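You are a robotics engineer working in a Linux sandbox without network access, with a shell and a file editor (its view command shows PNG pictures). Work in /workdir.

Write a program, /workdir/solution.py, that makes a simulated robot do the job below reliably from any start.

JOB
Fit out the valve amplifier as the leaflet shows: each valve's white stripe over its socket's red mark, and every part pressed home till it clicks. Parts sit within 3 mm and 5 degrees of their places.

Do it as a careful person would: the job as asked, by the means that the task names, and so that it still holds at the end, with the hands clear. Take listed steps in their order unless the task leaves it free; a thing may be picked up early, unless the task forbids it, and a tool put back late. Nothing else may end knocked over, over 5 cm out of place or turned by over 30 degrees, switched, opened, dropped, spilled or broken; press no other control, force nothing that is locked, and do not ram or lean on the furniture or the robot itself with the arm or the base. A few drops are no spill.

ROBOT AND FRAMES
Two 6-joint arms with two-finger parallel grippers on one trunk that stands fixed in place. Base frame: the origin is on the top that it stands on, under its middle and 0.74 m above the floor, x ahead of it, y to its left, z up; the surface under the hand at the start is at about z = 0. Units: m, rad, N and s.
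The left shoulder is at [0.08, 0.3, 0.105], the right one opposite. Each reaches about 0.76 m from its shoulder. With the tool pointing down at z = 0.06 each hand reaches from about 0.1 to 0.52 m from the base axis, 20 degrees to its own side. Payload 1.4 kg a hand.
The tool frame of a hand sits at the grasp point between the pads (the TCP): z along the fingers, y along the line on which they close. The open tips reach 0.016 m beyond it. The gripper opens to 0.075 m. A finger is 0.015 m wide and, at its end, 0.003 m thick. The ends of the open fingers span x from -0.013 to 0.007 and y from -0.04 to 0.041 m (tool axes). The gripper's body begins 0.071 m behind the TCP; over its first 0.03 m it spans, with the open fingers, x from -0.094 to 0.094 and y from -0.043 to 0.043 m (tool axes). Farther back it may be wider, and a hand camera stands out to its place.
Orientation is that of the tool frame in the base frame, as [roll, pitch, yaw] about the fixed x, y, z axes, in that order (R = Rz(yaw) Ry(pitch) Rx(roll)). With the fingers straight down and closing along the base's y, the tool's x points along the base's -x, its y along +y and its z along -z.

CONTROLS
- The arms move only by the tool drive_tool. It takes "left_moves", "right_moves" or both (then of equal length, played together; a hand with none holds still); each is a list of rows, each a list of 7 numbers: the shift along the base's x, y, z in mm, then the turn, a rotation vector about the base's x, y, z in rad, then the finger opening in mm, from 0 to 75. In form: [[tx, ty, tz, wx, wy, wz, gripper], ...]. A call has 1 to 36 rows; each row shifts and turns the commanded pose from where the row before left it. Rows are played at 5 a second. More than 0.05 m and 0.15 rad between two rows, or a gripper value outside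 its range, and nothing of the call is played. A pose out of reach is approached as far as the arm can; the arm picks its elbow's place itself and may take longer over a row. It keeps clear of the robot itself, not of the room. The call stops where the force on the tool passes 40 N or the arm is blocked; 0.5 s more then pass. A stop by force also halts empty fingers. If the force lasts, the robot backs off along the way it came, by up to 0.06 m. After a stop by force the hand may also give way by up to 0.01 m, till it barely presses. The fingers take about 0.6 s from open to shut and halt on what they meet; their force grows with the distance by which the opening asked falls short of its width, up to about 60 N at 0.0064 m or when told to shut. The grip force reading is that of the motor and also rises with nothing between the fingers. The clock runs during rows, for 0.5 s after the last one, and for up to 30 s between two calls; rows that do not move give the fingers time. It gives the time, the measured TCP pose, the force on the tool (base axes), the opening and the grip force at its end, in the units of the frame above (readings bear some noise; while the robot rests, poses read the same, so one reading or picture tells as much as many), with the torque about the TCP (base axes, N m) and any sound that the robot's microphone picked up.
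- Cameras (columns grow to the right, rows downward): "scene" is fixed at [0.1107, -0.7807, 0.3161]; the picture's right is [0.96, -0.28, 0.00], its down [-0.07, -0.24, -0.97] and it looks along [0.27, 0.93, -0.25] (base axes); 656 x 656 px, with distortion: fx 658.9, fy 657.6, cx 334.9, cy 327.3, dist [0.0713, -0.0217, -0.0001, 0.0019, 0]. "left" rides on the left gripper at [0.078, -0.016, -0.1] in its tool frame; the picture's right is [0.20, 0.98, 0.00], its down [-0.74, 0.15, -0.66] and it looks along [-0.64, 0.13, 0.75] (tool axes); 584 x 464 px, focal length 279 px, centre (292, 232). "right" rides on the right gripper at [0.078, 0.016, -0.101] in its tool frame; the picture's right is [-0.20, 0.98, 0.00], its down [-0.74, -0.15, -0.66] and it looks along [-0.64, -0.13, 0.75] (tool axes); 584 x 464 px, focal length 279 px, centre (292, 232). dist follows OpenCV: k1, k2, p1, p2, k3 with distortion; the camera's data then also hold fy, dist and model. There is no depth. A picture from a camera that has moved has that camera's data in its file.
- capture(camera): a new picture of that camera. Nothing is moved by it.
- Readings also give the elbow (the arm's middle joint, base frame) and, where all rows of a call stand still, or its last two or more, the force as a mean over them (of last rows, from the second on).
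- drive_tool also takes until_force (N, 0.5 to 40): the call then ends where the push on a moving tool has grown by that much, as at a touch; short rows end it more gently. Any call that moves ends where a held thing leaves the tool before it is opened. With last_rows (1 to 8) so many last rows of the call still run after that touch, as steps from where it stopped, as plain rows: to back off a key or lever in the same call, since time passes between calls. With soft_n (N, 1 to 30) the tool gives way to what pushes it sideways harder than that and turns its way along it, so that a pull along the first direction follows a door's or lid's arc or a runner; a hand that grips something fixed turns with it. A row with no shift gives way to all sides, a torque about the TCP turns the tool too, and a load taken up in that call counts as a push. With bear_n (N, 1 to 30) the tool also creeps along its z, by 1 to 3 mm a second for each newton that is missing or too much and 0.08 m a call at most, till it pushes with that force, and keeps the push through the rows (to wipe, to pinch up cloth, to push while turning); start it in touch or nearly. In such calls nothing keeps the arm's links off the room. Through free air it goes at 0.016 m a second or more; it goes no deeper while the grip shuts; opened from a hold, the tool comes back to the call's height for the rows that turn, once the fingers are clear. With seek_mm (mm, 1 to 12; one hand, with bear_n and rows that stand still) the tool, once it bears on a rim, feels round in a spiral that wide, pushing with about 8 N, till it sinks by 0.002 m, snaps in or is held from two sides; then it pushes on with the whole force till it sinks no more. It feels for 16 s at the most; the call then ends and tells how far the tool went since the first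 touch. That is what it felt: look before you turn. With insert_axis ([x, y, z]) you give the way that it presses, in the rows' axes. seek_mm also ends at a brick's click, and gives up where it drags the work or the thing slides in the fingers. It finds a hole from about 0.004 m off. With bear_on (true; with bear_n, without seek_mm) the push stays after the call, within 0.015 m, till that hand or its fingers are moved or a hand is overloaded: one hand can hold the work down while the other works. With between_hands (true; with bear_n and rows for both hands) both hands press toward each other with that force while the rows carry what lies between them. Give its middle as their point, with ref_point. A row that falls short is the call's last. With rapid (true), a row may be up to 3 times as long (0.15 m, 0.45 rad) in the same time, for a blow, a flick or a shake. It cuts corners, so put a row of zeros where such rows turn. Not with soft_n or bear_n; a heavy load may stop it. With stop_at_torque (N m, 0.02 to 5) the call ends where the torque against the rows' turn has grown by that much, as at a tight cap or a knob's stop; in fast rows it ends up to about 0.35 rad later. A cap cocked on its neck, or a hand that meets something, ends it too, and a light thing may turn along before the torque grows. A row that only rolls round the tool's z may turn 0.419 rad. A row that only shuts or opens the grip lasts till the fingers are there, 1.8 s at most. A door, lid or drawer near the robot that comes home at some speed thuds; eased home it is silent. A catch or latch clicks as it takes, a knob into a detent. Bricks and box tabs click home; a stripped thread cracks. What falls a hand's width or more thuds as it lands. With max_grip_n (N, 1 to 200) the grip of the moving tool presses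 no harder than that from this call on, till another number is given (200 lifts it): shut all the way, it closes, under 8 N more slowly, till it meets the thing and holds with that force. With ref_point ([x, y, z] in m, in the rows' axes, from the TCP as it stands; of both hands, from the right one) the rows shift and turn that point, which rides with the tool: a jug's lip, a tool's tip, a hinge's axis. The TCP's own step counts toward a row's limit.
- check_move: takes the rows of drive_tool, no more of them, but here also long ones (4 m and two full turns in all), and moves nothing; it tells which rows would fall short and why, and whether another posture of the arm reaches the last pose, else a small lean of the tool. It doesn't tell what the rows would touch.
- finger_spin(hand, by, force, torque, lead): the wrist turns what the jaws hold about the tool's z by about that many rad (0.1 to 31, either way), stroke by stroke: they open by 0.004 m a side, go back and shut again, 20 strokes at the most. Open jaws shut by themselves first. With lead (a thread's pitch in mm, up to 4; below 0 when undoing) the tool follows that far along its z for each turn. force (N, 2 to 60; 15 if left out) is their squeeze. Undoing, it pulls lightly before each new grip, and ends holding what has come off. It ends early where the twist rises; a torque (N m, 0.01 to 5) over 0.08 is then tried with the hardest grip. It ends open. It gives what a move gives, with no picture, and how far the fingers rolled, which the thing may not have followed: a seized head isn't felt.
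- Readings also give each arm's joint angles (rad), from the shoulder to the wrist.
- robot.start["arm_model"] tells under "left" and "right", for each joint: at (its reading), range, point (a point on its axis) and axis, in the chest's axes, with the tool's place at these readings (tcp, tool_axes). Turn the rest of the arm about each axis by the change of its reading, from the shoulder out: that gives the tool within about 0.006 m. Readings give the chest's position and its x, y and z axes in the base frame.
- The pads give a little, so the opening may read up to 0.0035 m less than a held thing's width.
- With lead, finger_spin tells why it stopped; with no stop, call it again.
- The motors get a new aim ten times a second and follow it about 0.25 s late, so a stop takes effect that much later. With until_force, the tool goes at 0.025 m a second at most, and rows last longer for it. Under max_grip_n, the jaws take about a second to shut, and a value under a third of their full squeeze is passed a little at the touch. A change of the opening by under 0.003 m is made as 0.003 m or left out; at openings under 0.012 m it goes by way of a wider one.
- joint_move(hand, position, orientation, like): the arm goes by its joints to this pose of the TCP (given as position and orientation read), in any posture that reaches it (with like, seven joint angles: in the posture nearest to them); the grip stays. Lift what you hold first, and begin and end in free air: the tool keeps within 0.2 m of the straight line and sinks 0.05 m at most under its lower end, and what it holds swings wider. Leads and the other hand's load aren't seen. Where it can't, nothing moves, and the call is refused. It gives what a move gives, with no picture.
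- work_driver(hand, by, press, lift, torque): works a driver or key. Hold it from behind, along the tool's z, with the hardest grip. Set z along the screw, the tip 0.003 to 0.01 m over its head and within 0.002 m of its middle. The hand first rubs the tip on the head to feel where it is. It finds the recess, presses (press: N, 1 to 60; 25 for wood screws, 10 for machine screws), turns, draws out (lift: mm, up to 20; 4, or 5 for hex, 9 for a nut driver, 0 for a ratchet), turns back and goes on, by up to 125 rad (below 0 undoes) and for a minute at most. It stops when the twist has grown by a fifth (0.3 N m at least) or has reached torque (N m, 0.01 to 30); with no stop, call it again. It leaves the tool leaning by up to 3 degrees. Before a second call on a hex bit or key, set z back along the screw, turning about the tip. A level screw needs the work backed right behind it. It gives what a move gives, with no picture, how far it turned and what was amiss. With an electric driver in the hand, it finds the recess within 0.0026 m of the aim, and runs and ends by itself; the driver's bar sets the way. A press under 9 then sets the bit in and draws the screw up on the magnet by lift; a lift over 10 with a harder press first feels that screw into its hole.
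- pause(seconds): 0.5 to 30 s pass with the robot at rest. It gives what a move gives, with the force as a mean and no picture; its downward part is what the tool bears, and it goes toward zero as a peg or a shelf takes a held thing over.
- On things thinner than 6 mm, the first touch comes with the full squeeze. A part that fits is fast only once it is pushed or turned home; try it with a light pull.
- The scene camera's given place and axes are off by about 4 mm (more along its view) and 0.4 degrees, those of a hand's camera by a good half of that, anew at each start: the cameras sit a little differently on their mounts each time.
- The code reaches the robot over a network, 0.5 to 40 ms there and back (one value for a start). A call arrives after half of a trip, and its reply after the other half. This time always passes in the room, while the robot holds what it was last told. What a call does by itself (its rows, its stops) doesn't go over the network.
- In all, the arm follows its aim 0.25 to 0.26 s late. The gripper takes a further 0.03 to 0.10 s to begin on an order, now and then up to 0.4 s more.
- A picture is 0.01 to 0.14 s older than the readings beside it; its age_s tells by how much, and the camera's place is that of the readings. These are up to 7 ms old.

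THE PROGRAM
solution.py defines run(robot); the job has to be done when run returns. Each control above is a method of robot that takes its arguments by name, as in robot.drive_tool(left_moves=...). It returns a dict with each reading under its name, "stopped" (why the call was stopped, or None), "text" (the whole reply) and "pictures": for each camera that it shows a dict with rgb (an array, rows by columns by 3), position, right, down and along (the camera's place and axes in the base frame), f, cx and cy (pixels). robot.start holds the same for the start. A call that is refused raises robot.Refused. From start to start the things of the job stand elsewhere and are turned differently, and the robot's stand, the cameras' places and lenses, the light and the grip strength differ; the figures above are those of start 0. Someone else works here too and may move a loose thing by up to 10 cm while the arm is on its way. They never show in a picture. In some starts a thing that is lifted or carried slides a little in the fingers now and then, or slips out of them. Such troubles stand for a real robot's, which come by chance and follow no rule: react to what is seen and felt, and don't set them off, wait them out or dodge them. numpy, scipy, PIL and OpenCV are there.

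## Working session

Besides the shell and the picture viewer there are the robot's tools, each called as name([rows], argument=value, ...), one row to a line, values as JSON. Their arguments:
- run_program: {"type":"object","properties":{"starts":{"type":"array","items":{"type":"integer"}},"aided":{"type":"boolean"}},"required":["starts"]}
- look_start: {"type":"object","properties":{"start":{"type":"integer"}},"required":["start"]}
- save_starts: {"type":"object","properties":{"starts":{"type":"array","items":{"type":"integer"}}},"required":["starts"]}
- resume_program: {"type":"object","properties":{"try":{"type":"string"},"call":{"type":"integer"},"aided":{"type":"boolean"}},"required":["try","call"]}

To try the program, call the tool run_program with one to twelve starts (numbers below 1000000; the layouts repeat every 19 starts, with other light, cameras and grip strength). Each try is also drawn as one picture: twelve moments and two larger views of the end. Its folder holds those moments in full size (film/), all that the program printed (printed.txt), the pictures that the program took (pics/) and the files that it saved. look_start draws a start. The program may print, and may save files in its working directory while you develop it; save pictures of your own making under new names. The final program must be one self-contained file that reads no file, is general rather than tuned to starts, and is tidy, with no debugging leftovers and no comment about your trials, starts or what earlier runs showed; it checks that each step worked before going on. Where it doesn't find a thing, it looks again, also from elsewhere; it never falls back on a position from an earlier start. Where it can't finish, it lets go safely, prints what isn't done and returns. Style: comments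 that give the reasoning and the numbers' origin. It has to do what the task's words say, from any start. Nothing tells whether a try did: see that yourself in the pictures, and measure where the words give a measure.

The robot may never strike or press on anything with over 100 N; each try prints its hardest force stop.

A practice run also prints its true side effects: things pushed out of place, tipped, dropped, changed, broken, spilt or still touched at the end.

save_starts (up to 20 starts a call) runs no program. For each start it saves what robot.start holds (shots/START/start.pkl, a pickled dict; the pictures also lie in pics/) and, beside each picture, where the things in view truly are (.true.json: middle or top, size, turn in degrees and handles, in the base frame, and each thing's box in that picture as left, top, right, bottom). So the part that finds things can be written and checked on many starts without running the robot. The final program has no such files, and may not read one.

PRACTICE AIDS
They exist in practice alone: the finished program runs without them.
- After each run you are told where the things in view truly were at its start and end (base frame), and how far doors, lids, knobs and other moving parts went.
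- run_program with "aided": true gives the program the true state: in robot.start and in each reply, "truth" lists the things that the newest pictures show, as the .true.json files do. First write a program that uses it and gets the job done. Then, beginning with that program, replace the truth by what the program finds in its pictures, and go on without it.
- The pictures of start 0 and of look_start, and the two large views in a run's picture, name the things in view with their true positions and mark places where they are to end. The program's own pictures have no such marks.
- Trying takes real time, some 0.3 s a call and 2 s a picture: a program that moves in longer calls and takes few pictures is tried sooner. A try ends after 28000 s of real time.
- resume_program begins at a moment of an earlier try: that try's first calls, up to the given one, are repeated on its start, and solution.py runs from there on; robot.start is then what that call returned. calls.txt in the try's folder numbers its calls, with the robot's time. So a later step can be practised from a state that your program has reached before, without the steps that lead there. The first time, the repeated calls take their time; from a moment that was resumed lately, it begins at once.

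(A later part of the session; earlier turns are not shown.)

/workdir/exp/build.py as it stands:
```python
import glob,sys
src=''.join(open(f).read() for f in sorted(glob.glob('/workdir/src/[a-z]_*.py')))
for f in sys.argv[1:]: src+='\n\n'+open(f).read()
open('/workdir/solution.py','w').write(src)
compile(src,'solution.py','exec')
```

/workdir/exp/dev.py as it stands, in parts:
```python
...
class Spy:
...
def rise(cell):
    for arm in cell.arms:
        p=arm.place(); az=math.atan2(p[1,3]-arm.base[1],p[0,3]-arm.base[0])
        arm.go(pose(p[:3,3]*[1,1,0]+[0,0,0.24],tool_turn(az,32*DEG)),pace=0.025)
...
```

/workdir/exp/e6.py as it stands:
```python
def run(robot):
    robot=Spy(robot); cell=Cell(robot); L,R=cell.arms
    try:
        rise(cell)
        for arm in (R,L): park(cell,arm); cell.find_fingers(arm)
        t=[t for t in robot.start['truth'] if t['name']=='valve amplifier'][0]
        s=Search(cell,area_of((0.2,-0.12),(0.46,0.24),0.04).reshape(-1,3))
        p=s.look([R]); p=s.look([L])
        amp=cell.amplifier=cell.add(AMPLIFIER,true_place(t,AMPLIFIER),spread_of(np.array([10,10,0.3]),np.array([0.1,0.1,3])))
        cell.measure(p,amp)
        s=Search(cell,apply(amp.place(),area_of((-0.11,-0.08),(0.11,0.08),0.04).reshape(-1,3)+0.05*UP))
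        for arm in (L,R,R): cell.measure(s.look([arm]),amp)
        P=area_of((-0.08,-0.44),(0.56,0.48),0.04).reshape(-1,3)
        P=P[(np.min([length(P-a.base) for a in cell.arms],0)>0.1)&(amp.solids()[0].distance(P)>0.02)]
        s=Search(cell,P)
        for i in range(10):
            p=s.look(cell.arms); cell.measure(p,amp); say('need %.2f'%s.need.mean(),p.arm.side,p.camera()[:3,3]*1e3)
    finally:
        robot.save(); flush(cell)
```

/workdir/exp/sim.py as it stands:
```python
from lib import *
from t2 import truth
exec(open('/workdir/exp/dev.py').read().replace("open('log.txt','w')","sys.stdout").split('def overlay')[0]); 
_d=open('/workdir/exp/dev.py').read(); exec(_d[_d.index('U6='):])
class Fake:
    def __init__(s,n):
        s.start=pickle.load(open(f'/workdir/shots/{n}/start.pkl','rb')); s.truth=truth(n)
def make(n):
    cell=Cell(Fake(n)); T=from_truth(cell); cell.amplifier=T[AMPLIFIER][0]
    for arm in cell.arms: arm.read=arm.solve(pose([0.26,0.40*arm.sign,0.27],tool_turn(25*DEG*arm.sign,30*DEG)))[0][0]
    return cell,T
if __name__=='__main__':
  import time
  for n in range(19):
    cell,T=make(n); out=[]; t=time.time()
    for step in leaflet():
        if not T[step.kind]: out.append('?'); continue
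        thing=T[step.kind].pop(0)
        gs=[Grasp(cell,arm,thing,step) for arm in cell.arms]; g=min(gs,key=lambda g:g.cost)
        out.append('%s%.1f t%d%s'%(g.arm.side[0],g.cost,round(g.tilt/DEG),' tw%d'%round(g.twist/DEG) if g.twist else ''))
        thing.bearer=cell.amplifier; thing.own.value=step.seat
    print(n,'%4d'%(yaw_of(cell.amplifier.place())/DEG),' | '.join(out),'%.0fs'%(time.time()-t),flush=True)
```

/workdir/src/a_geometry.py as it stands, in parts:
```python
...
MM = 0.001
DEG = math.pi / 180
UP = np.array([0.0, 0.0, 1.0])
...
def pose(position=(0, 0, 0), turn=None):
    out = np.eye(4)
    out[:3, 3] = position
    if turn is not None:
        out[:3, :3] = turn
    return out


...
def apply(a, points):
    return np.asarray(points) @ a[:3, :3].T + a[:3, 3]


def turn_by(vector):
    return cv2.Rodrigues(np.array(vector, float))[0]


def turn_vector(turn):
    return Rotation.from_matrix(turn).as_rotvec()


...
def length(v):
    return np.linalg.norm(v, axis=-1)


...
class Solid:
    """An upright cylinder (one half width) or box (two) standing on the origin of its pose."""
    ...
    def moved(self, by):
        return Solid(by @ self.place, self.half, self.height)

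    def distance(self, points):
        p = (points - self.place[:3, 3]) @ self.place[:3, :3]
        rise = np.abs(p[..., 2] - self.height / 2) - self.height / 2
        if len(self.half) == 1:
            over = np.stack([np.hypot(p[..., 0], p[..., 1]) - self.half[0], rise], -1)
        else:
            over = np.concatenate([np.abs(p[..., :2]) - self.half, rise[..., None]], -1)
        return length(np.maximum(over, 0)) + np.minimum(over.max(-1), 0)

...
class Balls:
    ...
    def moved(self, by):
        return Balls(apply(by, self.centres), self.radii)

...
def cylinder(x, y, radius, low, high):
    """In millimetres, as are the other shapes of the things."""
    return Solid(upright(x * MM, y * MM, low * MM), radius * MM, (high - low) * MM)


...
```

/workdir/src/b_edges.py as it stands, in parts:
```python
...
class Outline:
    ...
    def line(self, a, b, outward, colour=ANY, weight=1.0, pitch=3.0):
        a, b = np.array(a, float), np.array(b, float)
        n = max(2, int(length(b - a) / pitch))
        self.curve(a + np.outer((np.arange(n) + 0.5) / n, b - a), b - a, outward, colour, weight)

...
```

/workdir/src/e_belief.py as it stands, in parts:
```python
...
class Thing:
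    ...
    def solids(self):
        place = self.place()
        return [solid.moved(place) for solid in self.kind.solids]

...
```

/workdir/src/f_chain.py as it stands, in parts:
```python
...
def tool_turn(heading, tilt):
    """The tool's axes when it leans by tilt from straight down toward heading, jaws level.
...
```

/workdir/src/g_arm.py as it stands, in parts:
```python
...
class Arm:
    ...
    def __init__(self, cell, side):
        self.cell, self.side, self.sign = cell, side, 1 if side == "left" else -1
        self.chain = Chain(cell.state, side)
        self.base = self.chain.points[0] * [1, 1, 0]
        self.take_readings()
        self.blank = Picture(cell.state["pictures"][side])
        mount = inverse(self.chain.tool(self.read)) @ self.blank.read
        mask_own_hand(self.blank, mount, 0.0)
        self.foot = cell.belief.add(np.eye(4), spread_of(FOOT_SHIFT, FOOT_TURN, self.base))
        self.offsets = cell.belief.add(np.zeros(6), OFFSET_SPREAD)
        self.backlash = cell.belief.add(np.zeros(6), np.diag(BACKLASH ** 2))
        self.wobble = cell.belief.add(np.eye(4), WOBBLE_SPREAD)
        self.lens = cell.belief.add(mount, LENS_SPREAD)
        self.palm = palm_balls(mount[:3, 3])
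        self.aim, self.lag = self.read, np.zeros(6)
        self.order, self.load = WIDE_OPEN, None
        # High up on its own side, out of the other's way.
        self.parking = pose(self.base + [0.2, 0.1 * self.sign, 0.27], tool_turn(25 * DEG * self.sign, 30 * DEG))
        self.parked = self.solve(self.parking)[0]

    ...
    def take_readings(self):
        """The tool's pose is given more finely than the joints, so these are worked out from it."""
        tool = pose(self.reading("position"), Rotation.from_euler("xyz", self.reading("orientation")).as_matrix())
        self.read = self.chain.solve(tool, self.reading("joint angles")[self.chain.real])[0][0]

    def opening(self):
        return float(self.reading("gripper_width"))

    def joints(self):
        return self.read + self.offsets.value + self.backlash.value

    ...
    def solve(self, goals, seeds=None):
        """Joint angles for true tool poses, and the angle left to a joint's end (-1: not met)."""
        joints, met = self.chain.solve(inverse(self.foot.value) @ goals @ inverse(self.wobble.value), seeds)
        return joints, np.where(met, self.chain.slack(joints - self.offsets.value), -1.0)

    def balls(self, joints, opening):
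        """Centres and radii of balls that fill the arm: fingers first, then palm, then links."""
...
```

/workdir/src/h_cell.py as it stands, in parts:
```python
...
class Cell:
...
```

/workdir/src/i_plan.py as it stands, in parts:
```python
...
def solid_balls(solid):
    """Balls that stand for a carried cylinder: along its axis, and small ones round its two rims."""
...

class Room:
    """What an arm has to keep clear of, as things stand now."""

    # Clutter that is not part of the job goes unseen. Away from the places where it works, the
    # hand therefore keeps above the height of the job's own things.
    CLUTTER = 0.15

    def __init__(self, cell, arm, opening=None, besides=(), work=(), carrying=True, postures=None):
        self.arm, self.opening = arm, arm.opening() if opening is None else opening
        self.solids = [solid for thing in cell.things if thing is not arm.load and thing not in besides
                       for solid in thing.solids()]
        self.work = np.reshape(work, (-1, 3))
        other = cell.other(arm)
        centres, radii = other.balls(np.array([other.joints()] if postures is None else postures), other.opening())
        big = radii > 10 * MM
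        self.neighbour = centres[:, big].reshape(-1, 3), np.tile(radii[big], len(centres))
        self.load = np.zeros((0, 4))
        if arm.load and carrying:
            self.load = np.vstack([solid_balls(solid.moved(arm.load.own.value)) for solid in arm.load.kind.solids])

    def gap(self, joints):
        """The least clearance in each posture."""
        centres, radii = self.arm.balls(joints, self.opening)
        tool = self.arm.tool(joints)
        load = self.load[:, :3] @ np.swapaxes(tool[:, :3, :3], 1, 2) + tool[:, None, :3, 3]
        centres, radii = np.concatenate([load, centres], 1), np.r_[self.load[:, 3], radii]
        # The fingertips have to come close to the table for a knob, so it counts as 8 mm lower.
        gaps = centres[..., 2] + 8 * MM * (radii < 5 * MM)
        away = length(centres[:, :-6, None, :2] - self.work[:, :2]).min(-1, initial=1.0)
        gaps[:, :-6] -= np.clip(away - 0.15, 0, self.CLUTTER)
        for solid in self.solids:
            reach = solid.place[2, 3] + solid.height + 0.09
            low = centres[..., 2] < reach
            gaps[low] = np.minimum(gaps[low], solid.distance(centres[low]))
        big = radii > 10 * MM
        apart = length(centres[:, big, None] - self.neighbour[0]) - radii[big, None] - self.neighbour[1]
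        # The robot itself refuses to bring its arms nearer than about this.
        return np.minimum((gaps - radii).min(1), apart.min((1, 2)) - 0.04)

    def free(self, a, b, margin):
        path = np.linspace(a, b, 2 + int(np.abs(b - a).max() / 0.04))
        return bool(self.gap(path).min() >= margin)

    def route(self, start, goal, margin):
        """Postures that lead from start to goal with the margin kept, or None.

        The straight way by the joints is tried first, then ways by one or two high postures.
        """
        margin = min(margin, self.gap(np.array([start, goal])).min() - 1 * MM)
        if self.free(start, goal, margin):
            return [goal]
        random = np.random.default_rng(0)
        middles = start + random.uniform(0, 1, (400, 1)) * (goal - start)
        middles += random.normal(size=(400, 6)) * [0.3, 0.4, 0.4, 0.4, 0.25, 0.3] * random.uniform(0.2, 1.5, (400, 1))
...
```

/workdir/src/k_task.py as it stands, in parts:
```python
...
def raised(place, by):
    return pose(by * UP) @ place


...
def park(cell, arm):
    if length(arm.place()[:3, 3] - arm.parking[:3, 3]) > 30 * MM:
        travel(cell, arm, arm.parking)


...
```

View /workdir/tmp/a.png

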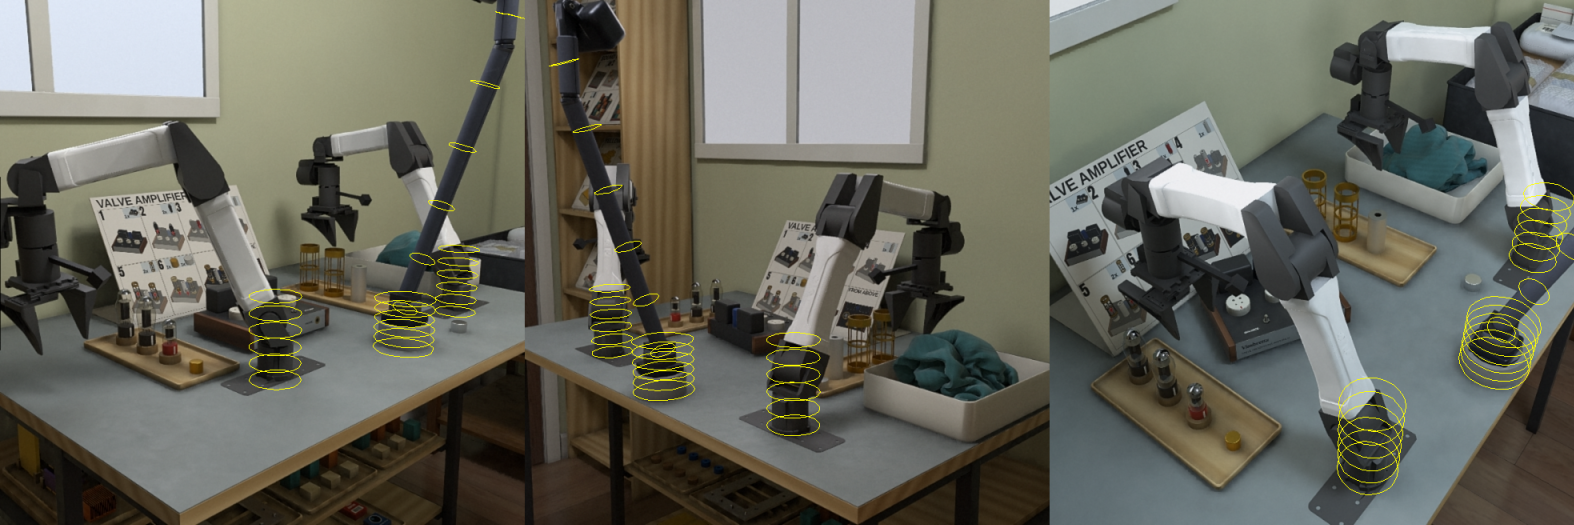

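```bash
cd /workdir && python3 - <<'EOF'
p='src/i_plan.py'; s=open(p).read()
a=s.index('class Room:'); b=s.index('    def free(self')
s=s[:a]+'''class Room:
    """What an arm has to keep clear of, as things stand now."""

    # Clutter that is not part of the job goes unseen. Away from the places where it works, the
    # hand therefore keeps above the height of the job's own things, and higher still at the back
    # of the table, where the leaflet stands. Only the fingers go lower than the rim of a tray.
    CLUTTER, BACK, RIM = 0.15, 0.5, 0.014
    POST = [cylinder(0, 0, 58, 0, 100), Solid(pose([-0.012, 0, 0.08], turn_by([0, -20 * DEG, 0])), 0.028, 0.6)]

    def __init__(self, cell, arm, opening=None, besides=(), work=(), carrying=True, postures=None):
        self.arm, self.opening = arm, arm.opening() if opening is None else opening
        other = cell.other(arm)
        self.solids = self.POST + [other.pedestal]
        self.solids += [solid for thing in cell.things if thing is not arm.load and thing not in besides
                        for solid in thing.solids()]
        self.work = np.reshape(work, (-1, 3))
        centres, radii = other.balls(np.array([other.joints()] if postures is None else postures), other.opening())
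        big = radii > 10 * MM
        self.neighbour = centres[:, big].reshape(-1, 3), np.tile(radii[big], len(centres))
        self.load = np.zeros((0, 4))
        if arm.load and carrying:
            self.load = np.vstack([solid_balls(solid.moved(arm.load.own.value)) for solid in arm.load.kind.solids])

    def gap(self, joints):
        """The least clearance in each posture."""
        centres, radii = self.arm.balls(joints, self.opening)
        tool = self.arm.tool(joints)
        load = self.load[:, :3] @ np.swapaxes(tool[:, :3, :3], 1, 2) + tool[:, None, :3, 3]
        centres, radii = np.concatenate([load, centres], 1), np.r_[self.load[:, 3], radii]
        hand, outer, upper = centres[:, :-12], centres[:, :-6], centres[:, -6:]
        big = radii > 10 * MM
        # The fingertips have to come close to the table for a knob, so for them it counts as lower.
        gaps = centres[..., 2] + np.where(big, -self.RIM, 14 * MM)
        away = length(outer[..., None, :2] - self.work[:, :2]).min(-1, initial=1.0)
        gaps[:, :-6] -= np.clip(away - 0.15, 0, self.CLUTTER + 1.4 * np.maximum(outer[..., 0] - self.BACK, 0))
        gaps[:, :-12] = np.minimum(gaps[:, :-12], self.arm.pedestal.distance(hand))
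        for solid in self.solids:
            near = length(centres - solid.middle()) < solid.size() + 0.09
            gaps[near] = np.minimum(gaps[near], solid.distance(centres[near]))
        gaps = (gaps - radii).min(1)
        own = length(hand[:, big[:-12], None] - upper[:, None]).min(2) - radii[:-12][big[:-12]] - 0.035
        apart = length(centres[:, big, None] - self.neighbour[0]) - radii[big, None] - self.neighbour[1]
        # The robot itself refuses to bring its arms nearer to each other than about 30 mm.
        return np.min([gaps, own.min(1), apart.min((1, 2)) - 0.03], 0)

'''+s[b:]
open(p,'w').write(s)
p='src/a_geometry.py'; s=open(p).read()
s=s.replace('''    def distance(self, points):
''','''    def middle(self):
        return apply(self.place, self.height / 2 * UP)

    def size(self):
        """How far it reaches from its middle."""
        return math.hypot(*self.half, self.height / 2)

    def distance(self, points):
''')
open(p,'w').write(s)
p='src/g_arm.py'; s=open(p).read()
s=s.replace('''        self.take_readings()
        self.blank''','''        self.pedestal = Solid(pose(self.base), 0.045, 0.15)
        self.take_readings()
        self.blank''')
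open(p,'w').write(s)
EOF
cat > exp/e7.py <<'EOF'
def run(robot):
    robot=Spy(robot); cell=Cell(robot); L,R=cell.arms
    rise(cell)
    for arm in (R,L): park(cell,arm)
    rng=np.random.default_rng(1); out=[]
    Room.CLUTTER=0.0
    while len(out)<220:
        a=rng.uniform(-30,130)*DEG; r=rng.uniform(0.08,0.34)
        goal=pose(R.base+[r*math.cos(a),r*math.sin(a),rng.choice([0.02,0.02,0.2])],tool_turn(a+rng.uniform(-115,115)*DEG,rng.uniform(-20,40)*DEG))
        j,sl=R.solve(goal)
        if sl[0]<0.06: continue
        room=Room(cell,R,0.05,work=goal[:3,3]); g=room.gap(j)[0]
        if g>0.016 or g<-0.03: continue
        up=raised(goal,0.2 if goal[2,3]<0.1 else 0.05); ju,s2=R.solve(up)
        if s2[0]<0.06 or room.gap(ju)[0]<g: continue
        route=room.route(R.joints(),ju[0],0.015)
        if route is None: continue
        c=np.array([R.joints(),*route,j[0]]); path=np.vstack([np.linspace(x,y,9)[:-1] for x,y in zip(c,c[1:])]+[j])
        tools=R.chain.tool(path)
        rows=[[float(v) for v in np.r_[(b[:3,3]-a[:3,3])/MM,turn_vector(b[:3,:3]@a[:3,:3].T),50]] for a,b in zip(tools,tools[1:])]
        res=robot.r.check_move(right_moves=rows)
        out.append((g,room.gap(path).min(),goal,res['text']))
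    pickle.dump(out,open('chk.pkl','wb'))
EOF
python3 exp/build.py exp/dev.py exp/e7.py
```

```text
(no output)
```

run_program(starts=[20], aided=true)

```text
start 20: the program ran to its end; ended at 52 s after 224 calls; force stops 0; side effects: none; picture: runs/018_start20/film.png
truly, at the start (base frame, m): valve amplifier middle [0.246, 0.15, 0.048], turned -90.0 degrees; large valve middle [0.371, 0.4, 0.059], turned -89.0 degrees; large valve middle [0.301, 0.399, 0.059], turned -89.0 degrees; small valve middle [0.231, 0.398, 0.044], turned -89.0 degrees; shield can middle [0.245, -0.171, 0.047], turned -88.0 degrees; valve guard middle [0.4, -0.167, 0.062], turned -88.0 degrees; valve guard middle [0.32, -0.169, 0.062], turned -88.0 degrees; volume knob middle [-0.036, -0.147, 0.01], turned 61.0 degrees; balance knob middle [0.156, 0.397, 0.014], turned -89.0 degrees; teal t-shirt middle [0.269, -0.432, 0.05], its own corners (two of the hem, then the upper outer ends) [[0.226, -0.53, 0.006], [0.245, -0.498, 0.005], [0.309, -0.528, 0.035], [0.294, -0.528, 0.008]], the middle of its top edge [0.291, -0.373, 0.083], 12% lying open; guard tray middle [0.29, -0.17, 0.007], turned -88.0 degrees; washing basket middle [0.275, -0.428, 0.035], turned 180.0 degrees; valve tray middle [0.266, 0.399, 0.01], turned -89.0 degrees; yellow drive middle [0.445, 0.575, -0.182], turned -90.0 degrees; amplifier leaflet middle [0.529, 0.132, 0.133], turned -91.0 degrees
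truly, at the end (base frame, m): valve amplifier middle [0.246, 0.15, 0.048], turned -90.0 degrees; large valve middle [0.371, 0.4, 0.059], turned -89.0 degrees; large valve middle [0.301, 0.399, 0.059], turned -89.0 degrees; small valve middle [0.231, 0.398, 0.044], turned -89.0 degrees; valve guard middle [0.4, -0.167, 0.062], turned -88.0 degrees; valve guard middle [0.32, -0.169, 0.062], turned -88.0 degrees; volume knob middle [-0.036, -0.147, 0.01], turned 61.0 degrees; balance knob middle [0.156, 0.397, 0.014], turned -89.0 degrees; teal t-shirt middle [0.269, -0.432, 0.05], its own corners (two of the hem, then the upper outer ends) [[0.226, -0.53, 0.006], [0.245, -0.498, 0.005], [0.309, -0.528, 0.035], [0.294, -0.528, 0.008]], the middle of its top edge [0.291, -0.373, 0.083], 12% lying open; washing basket middle [0.275, -0.428, 0.035], turned 180.0 degrees; valve tray middle [0.266, 0.399, 0.01], turned -89.0 degrees; guard tray middle [0.29, -0.17, 0.007], turned -88.0 degrees; amplifier leaflet middle [0.529, 0.132, 0.133], turned -91.0 degrees
```

```bash
cd /workdir && python3 - <<'EOF'
import pickle,numpy as np,re,collections
o=pickle.load(open('runs/018_start20/chk.pkl','rb'))
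print(o[0][3][:300]); 
C=collections.defaultdict(list)
for g,gp,goal,t in o:
    k=re.sub(r'[\d.]+','#',t)
    k='body' if 'body' in k else 'itself' if 'itself' in k else k[:90]
    C[k].append(round(g*1e3))
for k,v in C.items(): print(k,len(v),sorted(v)[::max(1,len(v)//25)],max(v))
for g,gp,goal,t in o:
    if g>-0.004 and ('short' in t): print(round(g*1e3),round(gp*1e3),np.round(goal[:3,3],3),np.round(goal[:3,2],2),t[:200].replace('\n',' '))
EOF
```

```text
right hand would fall short: row 13, 14, 15, 16 (row 13: the arm would meet the robot's body; short by 0.019 m and 0.0 rad; no clear posture reaches the last pose from here; it does with the tool turned by [0.332, 0.367, 0.175] rad about the base axes)
body 156 [-30, -28, -28, -27, -26, -24, -22, -21, -20, -19, -17, -16, -16, -15, -12, -11, -9, -7, -4, -3, 0, 3, 4, 6, 10, 12] 16
every row is in reach 64 [-22, -13, -11, -9, -9, -8, -7, -6, -3, -2, 0, 3, 5, 6, 7, 7, 10, 12, 12, 13, 13, 14, 14, 14, 14, 14, 15, 15, 15, 15, 16, 16] 16
14 14 [ 0.231 -0.206  0.02 ] [ 0.35  0.44 -0.82] right hand would fall short: row 15, 16 (row 15: the arm would meet the robot's body; short by 0.023 m and 0.0 rad; another posture of the arm reaches the last pose)
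12 12 [-0.054 -0.151  0.02 ] [-0.51  0.27 -0.82] right hand would fall short: row 15, 16 (row 15: the arm would meet the robot's body; short by 0.023 m and 0.0 rad; no clear posture reaches the last pose from here; it does with the tool turned by [-
10 10 [ 0.251 -0.379  0.02 ] [ 0.59 -0.15 -0.8 ] right hand would fall short: row 15, 16 (row 15: the arm would meet the robot's body; short by 0.023 m and 0.0 rad; another posture of the arm reaches the last pose)
0 0 [ 0.148 -0.142  0.02 ] [ 0.17  0.33 -0.93] right hand would fall short: row 15, 16 (row 15: the arm would meet the robot's body; short by 0.022 m and 0.0 rad; no clear posture reaches the last pose from here; it does with the tool turned by [-
4 4 [-0.008 -0.123  0.02 ] [-0.47  0.38 -0.8 ] right hand would fall short: row 16 (row 16: the arm would meet the robot's body; short by 0.021 m and 0.0 rad; no clear posture reaches the last pose from here; it does with the tool turned by [-0.15
-2 -2 [-0.012 -0.132  0.02 ] [-0.36  0.4  -0.84] right hand would fall short: row 14, 15, 16 (row 14: the arm would meet the robot's body; short by 0.019 m and 0.0 rad; no clear posture reaches the last pose from here; it does with the tool turned b
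2 2 [ 0.208 -0.331  0.02 ] [ 0.36 -0.2  -0.91] right hand would fall short: row 15, 16 (row 15: the arm would meet the robot's body; short by 0.01 m and 0.0 rad; no clear posture reaches the last pose from here; it does with the tool turned by [-0
9 9 [ 0.247 -0.301  0.02 ] [ 0.43  0.16 -0.89] right hand would fall short: row 15, 16 (row 15: the arm would meet the robot's body; short by 0.021 m and 0.0 rad; no clear posture reaches the last pose from here; it does with the tool turned by [-
5 5 [ 0.117 -0.175  0.02 ] [ 0.46  0.44 -0.77] right hand would fall short: row 14, 15, 16 (row 14: the arm would meet the robot's body; short by 0.012 m and 0.0 rad; no clear posture reaches the last pose from here; it does with the tool turned b
5 5 [ 0.086 -0.119  0.02 ] [ 0.09  0.39 -0.91] right hand would fall short: row 15, 16 (row 15: the arm would meet the robot's body; short by 0.015 m and 0.0 rad; no clear posture reaches the last pose from here; it does with the tool turned by [-
4 4 [ 0.204 -0.312  0.02 ] [ 0.47 -0.22 -0.86] right hand would fall short: row 15, 16 (row 15: the arm would meet the robot's body; short by 0.019 m and 0.0 rad; no clear posture reaches the last pose from here; it does with the tool turned by [-
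4 4 [ 0.219 -0.194  0.02 ] [ 0.35  0.26 -0.9 ] right hand would fall short: row 15, 16 (row 15: the arm would meet the robot's body; short by 0.024 m and 0.0 rad; no clear posture reaches the last pose from here; it does with the tool turned by [-
12 12 [ 0.122 -0.114  0.02 ] [ 0.26  0.53 -0.8 ] right hand would fall short: row 15, 16 (row 15: the arm would meet the robot's body; short by 0.011 m and 0.0 rad; no clear posture reaches the last pose from here; it does with the tool turned by [-
6 6 [ 0.198 -0.304  0.02 ] [ 0.45 -0.2  -0.87] right hand would fall short: row 15, 16 (row 15: the arm would meet the robot's body; short by 0.012 m and 0.0 rad; no clear posture reaches the last pose from here; it does with the tool turned by [-
-3 -3 [ 0.064 -0.116  0.02 ] [-0.16  0.54 -0.82] right hand would fall short: row 14, 15, 16 (row 14: the arm would meet the robot's body; short by 0.025 m and 0.0 rad; no clear posture reaches the last pose from here; it does with the tool turned b
14 14 [ 0.236 -0.323  0.02 ] [ 0.41 -0.16 -0.9 ] right hand would fall short: row 16 (row 16: the arm would meet the robot's body; short by 0.013 m and 0.0 rad; no clear posture reaches the last pose from here; it does with the tool turned by [-0.22
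5 5 [-0.036 -0.134  0.02 ] [-0.24  0.49 -0.84] right hand would fall short: row 14, 15, 16 (row 14: the arm would meet the robot's body; short by 0.006 m and 0.0 rad; no clear posture reaches the last pose from here; it does with the tool turned b
16 16 [ 0.106 -0.111  0.02 ] [ 0.17  0.45 -0.88] right hand would fall short: row 16 (row 16: the arm would meet the robot's body; short by 0.011 m and 0.0 rad; no clear posture reaches the last pose from here; it does with the tool turned by [-0.22
-1 -1 [ 0.072 -0.073  0.02 ] [-0.2   0.58 -0.79] right hand would fall short: row 16 (row 16: the arm would meet the robot's body; short by 0.014 m and 0.0 rad; no clear posture reaches the last pose from here; it does with the tool turned by [-0.12
-3 -3 [ 0.166 -0.159  0.02 ] [ 0.14  0.45 -0.88] right hand would fall short: row 14, 15, 16 (row 14: the arm would meet the robot's body; short by 0.012 m and 0.0 rad; no clear posture reaches the last pose from here; it does with the tool turned b
12 12 [ 0.237 -0.358  0.02 ] [ 0.5  -0.3  -0.81] right hand would fall short: row 15, 16 (row 15: the arm would meet the robot's body; short by 0.012 m and 0.0 rad; another posture of the arm reaches the last pose)
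3 3 [ 0.236 -0.259  0.02 ] [ 0.31  0.18 -0.93] right hand would fall short: row 15, 16 (row 15: the arm would meet the robot's body; short by 0.016 m and 0.0 rad; no clear posture reaches the last pose from here; it does with the tool turned by [-
5 5 [ 0.23  -0.391  0.02 ] [ 0.44 -0.12 -0.89] right hand would fall short: row 15, 16 (row 15: the arm would meet the robot's body; short by 0.022 m and 0.0 rad; no clear posture reaches the last pose from here; it does with the tool turned by [0
2 2 [-0.033 -0.128  0.02 ] [-0.26  0.42 -0.87] right hand would fall short: row 15, 16 (row 15: the arm would meet the robot's body; short by 0.029 m and 0.0 rad; no clear posture reaches the last pose from here; it does with the tool turned by [0
6 6 [ 0.084 -0.126  0.02 ] [-0.15  0.46 -0.88] right hand would fall short: row 15, 16 (row 15: the arm would meet the robot's body; short by 0.025 m and 0.0 rad; no clear posture reaches the last pose from here; it does with the tool turned by [-
11 11 [ 0.014 -0.031  0.2  ] [-0.02  0.62 -0.78] right hand would fall short: row 13, 14, 15, 16 (row 13: the arm would meet the robot's body; short by 0.005 m and 0.0 rad; no clear posture reaches the last pose from here; it does with the tool turn
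-2 -2 [ 0.053 -0.108  0.02 ] [-0.11  0.46 -0.88] right hand would fall short: row 15, 16 (row 15: the arm would meet the robot's body; short by 0.025 m and 0.0 rad; no clear posture reaches the last pose from here; it does with the tool turned by [-
10 10 [ 0.079 -0.142  0.02 ] [-0.26  0.5  -0.83] right hand would fall short: row 16 (row 16: the arm would meet the robot's body; short by 0.01 m and 0.0 rad; no clear posture reaches the last pose from here; it does with the tool turned by [-0.227
3 -8 [-0.028 -0.12   0.02 ] [-0.25  0.19 -0.95] right hand would fall short: row 10, 11, 12, 13, 14, 15, 16 (row 10: the arm would meet the robot's body; short by 0.019 m and 0.0 rad; another posture of the arm reaches the last pose)
10 10 [ 0.208 -0.175  0.02 ] [ 0.25  0.4  -0.88] right hand would fall short: row 15, 16 (row 15: the arm would meet the robot's body; short by 0.019 m and 0.0 rad; no clear posture reaches the last pose from here; it does with the tool turned by [-
-3 -3 [ 0.195 -0.274  0.02 ] [ 0.63 -0.09 -0.77] right hand would fall short: row 13, 14, 15, 16 (row 13: the arm would meet the robot's body; short by 0.003 m and 0.0 rad; no clear posture reaches the last pose from here; it does with the tool turn
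-2 -2 [-0.019 -0.05   0.2  ] [ 0.2   0.61 -0.77] right hand would fall short: row 8, 9, 10, 11, 12, 13, 14, 15, 16 (row 8: the arm would meet the robot's body; short by 0.008 m and 0.017 rad; no clear posture reaches the last pose from here; it does
6 6 [ 0.238 -0.238  0.02 ] [ 0.46  0.41 -0.79] right hand would fall short: row 14, 15, 16 (row 14: the arm would meet the robot's body; short by 0.024 m and 0.0 rad; another posture of the arm reaches the last pose)
-4 -4 [ 0.076 -0.13   0.02 ] [-0.14  0.45 -0.88] right hand would fall short: row 14, 15, 16 (row 14: the arm would meet the robot's body; short by 0.013 m and 0.0 rad; no clear posture reaches the last pose from here; it does with the tool turned b
-3 -3 [0.01  0.016 0.2  ] [ 0.1   0.38 -0.92] right hand would fall short: row 8, 9, 10, 11, 12, 13, 14, 15, 16 (row 8: the arm would meet the robot's body; short by 0.009 m and 0.017 rad; no clear posture reaches the last pose from here)
13 13 [ 0.017 -0.137  0.02 ] [ 0.2   0.51 -0.84] right hand would fall short: row 16 (row 16: the arm would meet the robot's body; short by 0.004 m and 0.0 rad; no clear posture reaches the last pose from here; it does with the tool turned by [-0.08
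4 4 [ 0.256 -0.313  0.02 ] [ 0.56 -0.04 -0.82] right hand would fall short: row 14, 15, 16 (row 14: the arm would meet the robot's body; short by 0.016 m and 0.0 rad; no clear posture reaches the last pose from here; it does with the tool turned b
1 1 [-0.019 -0.141  0.02 ] [-0.41  0.35 -0.84] right hand would fall short: row 14, 15, 16 (row 14: the arm would meet the robot's body; short by 0.016 m and 0.0 rad; no clear posture reaches the last pose from here; it does with the tool turned b
7 7 [ 0.25  -0.298  0.02 ] [ 0.53 -0.05 -0.85] right hand would fall short: row 15, 16 (row 15: the arm would meet the robot's body; short by 0.026 m and 0.0 rad; no clear posture reaches the last pose from here; it does with the tool turned by [-
-2 -2 [-0.005 -0.124  0.02 ] [-0.17  0.56 -0.81] right hand would fall short: row 14, 15, 16 (row 14: the arm would meet the robot's body; short by 0.025 m and 0.0 rad; no clear posture reaches the last pose from here; it does with the tool turned b
1 1 [ 0.203 -0.342  0.02 ] [ 0.6   0.17 -0.78] right hand would fall short: row 14, 15, 16 (row 14: the arm would meet the robot's body; short by 0.026 m and 0.0 rad; no clear posture reaches the last pose from here; it does with the tool turned b
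5 5 [-0.02  -0.164  0.02 ] [-0.56  0.29 -0.78] right hand would fall short: row 14, 15, 16 (row 14: the arm would meet the robot's body; short by 0.017 m and 0.0 rad; no clear posture reaches the last pose from here; it does with the tool turned b
3 3 [ 0.24  -0.251  0.02 ] [ 0.35  0.2  -0.91] right hand would fall short: row 15, 16 (row 15: the arm would meet the robot's body; short by 0.02 m and 0.0 rad; no clear posture reaches the last pose from here; it does with the tool turned by [-0
9 9 [ 0.1  -0.12  0.02] [-0.12  0.57 -0.82] right hand would fall short: row 14, 15, 16 (row 14: the arm would meet the robot's body; short by 0.011 m and 0.0 rad; no clear posture reaches the last pose from here; it does with the tool turned b
11 11 [ 0.211 -0.208  0.02 ] [ 0.22  0.37 -0.9 ] right hand would fall short: row 15, 16 (row 15: the arm would meet the robot's body; short by 0.011 m and 0.0 rad; no clear posture reaches the last pose from here; it does with the tool turned by [-
0 0 [ 0.076 -0.144  0.02 ] [-0.23  0.51 -0.83] right hand would fall short: row 14, 15, 16 (row 14: the arm would meet the robot's body; short by 0.017 m and 0.0 rad; no clear posture reaches the last pose from here; it does with the tool turned b
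```

```bash
cd /workdir/exp && cat > t9.py <<'EOF'
from sim import *
import re
cell,T=make(1); R=cell.arms[1]
o=pickle.load(open('/workdir/runs/018_start20/chk.pkl','rb'))
im=np.full((700,1400,3),255,np.uint8)
for g,gp,goal,t in o:
    bad='short' in t
    if gp<g-0.001: continue
    cam=(goal@R.lens.value)[:3,3]
    col=(0,0,255) if bad else (0,160,0)
    ox=0 if goal[2,3]<0.1 else 700
    f=lambda p:(int(ox+350-(p[1]+0.2)*1300),int(480-p[0]*1300))
    cv2.circle(im,f(cam),4,col,-1); cv2.line(im,f(cam),f(goal[:3,3]),col,1)
    cv2.putText(im,'%d'%(cam[2]*100),f(cam),0,0.35,(0,0,0),1)
for ox in (0,700):
    f=lambda p:(int(ox+350-(p[1]+0.2)*1300),int(480-p[0]*1300))
    cv2.circle(im,f([0.06,-0.3]),int(45*1.3),(255,0,0),1); cv2.circle(im,f([0,0]),int(58*1.3),(255,0,0),1)
cv2.imwrite('/workdir/tmp/a.png',im)
EOF
python3 t9.py
```

```text
(no output)
```

View /workdir/tmp/a.png

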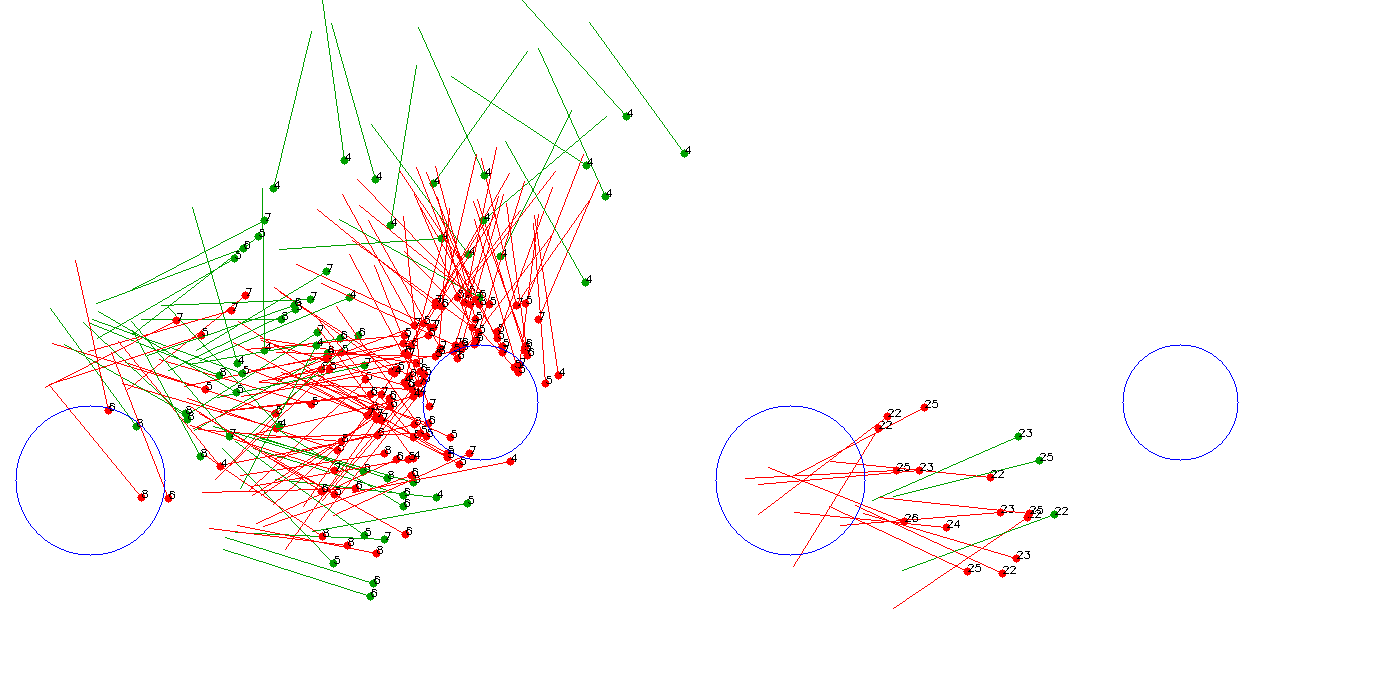

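```bash
cd /workdir/exp && cat > t9.py <<'EOF'
from sim import *
cell,T=make(1); R=cell.arms[1]; cell.things=[]
o=pickle.load(open('/workdir/runs/018_start20/chk.pkl','rb'))
o=[x for x in o if x[1]>=x[0]-0.001]
J=R.solve(np.array([x[2] for x in o]))[0]; bad=np.array(['short' in x[3] for x in o])
Room.CLUTTER=0; Room.RIM=-1
for ped,foot,pole in ((45,58,28),(68,66,42),(72,70,45),(75,75,48)):
    R.pedestal=Solid(pose(R.base),ped*MM,0.15)
    Room.POST=[cylinder(0,0,foot,0,100),Solid(pose([-0.012,0,0.08],turn_by([0,-20*DEG,0])),pole*MM,0.6)]
    g=Room(cell,R,0.05).gap(J)
    print(ped,foot,pole,'bad top',np.sort(g[bad])[-8:]*1e3,'good low',np.percentile(g[~bad],[0,10,25,50])*1e3)
for i in np.argsort(-g*bad)[:4]: print(o[i][2][:3,3],o[i][2][:3,2],J[i],g[i])
EOF
python3 t9.py
```

```text
45 58 28 bad top [11.7 12.6 12.6 13.1 13.2 14.5 14.7 16.2] good low [-21.6  -9.4  -4.6  11.9]
68 66 42 bad top [-9.9 -8.5 -8.3 -6.8 -5.6 -2.5 -0.7  5.8] good low [-29.6 -15.9  -8.8  -1.5]
72 70 45 bad top [-13.9 -12.5 -12.3 -10.8  -9.6  -5.5  -4.1   2.4] good low [-33.6 -16.7 -10.6  -4.8]
75 75 48 bad top [-16.6 -15.5 -15.3 -14.4 -13.8  -8.5  -8.   -1.4] good low [-33.6 -18.7 -14.9  -7.6]
[ 0.  -0.1  0. ] [ 0.4  0.5 -0.8] [ 2.  -0.4  2.6  0.6  2.2  1.1] -0.01866712727115994
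[ 0.  -0.1  0. ] [-0.3  0.4 -0.9] [ 1.5 -0.4  2.6  0.5  1.3 -0.6] -0.02318571727907376
[ 0.3 -0.2  0. ] [ 0.5  0.4 -0.8] [ 0.2 -0.5  2.7  0.3  1.2 -0.4] 0.013552117175400558
[ 0.4 -0.3  0. ] [ 0.4  0.5 -0.8] [-0.3  0.1  2.3  0.5  1.  -1.1] 0.017238228605449865
```

```bash
cd /workdir && sed -i 's/POST = \[cylinder(0, 0, 58, 0, 100), Solid(pose(\[-0.012, 0, 0.08\], turn_by(\[0, -20 \* DEG, 0\])), 0.028, 0.6)\]/# The robot'"'"'s post, as wide as check_move takes it to be.\n    POST = [cylinder(0, 0, 68, 0, 100), Solid(pose([-0.012, 0, 0.08], turn_by([0, -20 * DEG, 0])), 0.044, 0.6)]/' src/i_plan.py && sed -i 's/self.pedestal = Solid(pose(self.base), 0.045, 0.15)/self.pedestal = Solid(pose(self.base), 0.07, 0.15)/' src/g_arm.py && grep -n "POST =" -B1 src/i_plan.py && python3 exp/build.py exp/dev.py exp/e6.py
```

```text
22-    # The robot's post, as wide as check_move takes it to be.
23:    POST = [cylinder(0, 0, 68, 0, 100), Solid(pose([-0.012, 0, 0.08], turn_by([0, -20 * DEG, 0])), 0.044, 0.6)]
```

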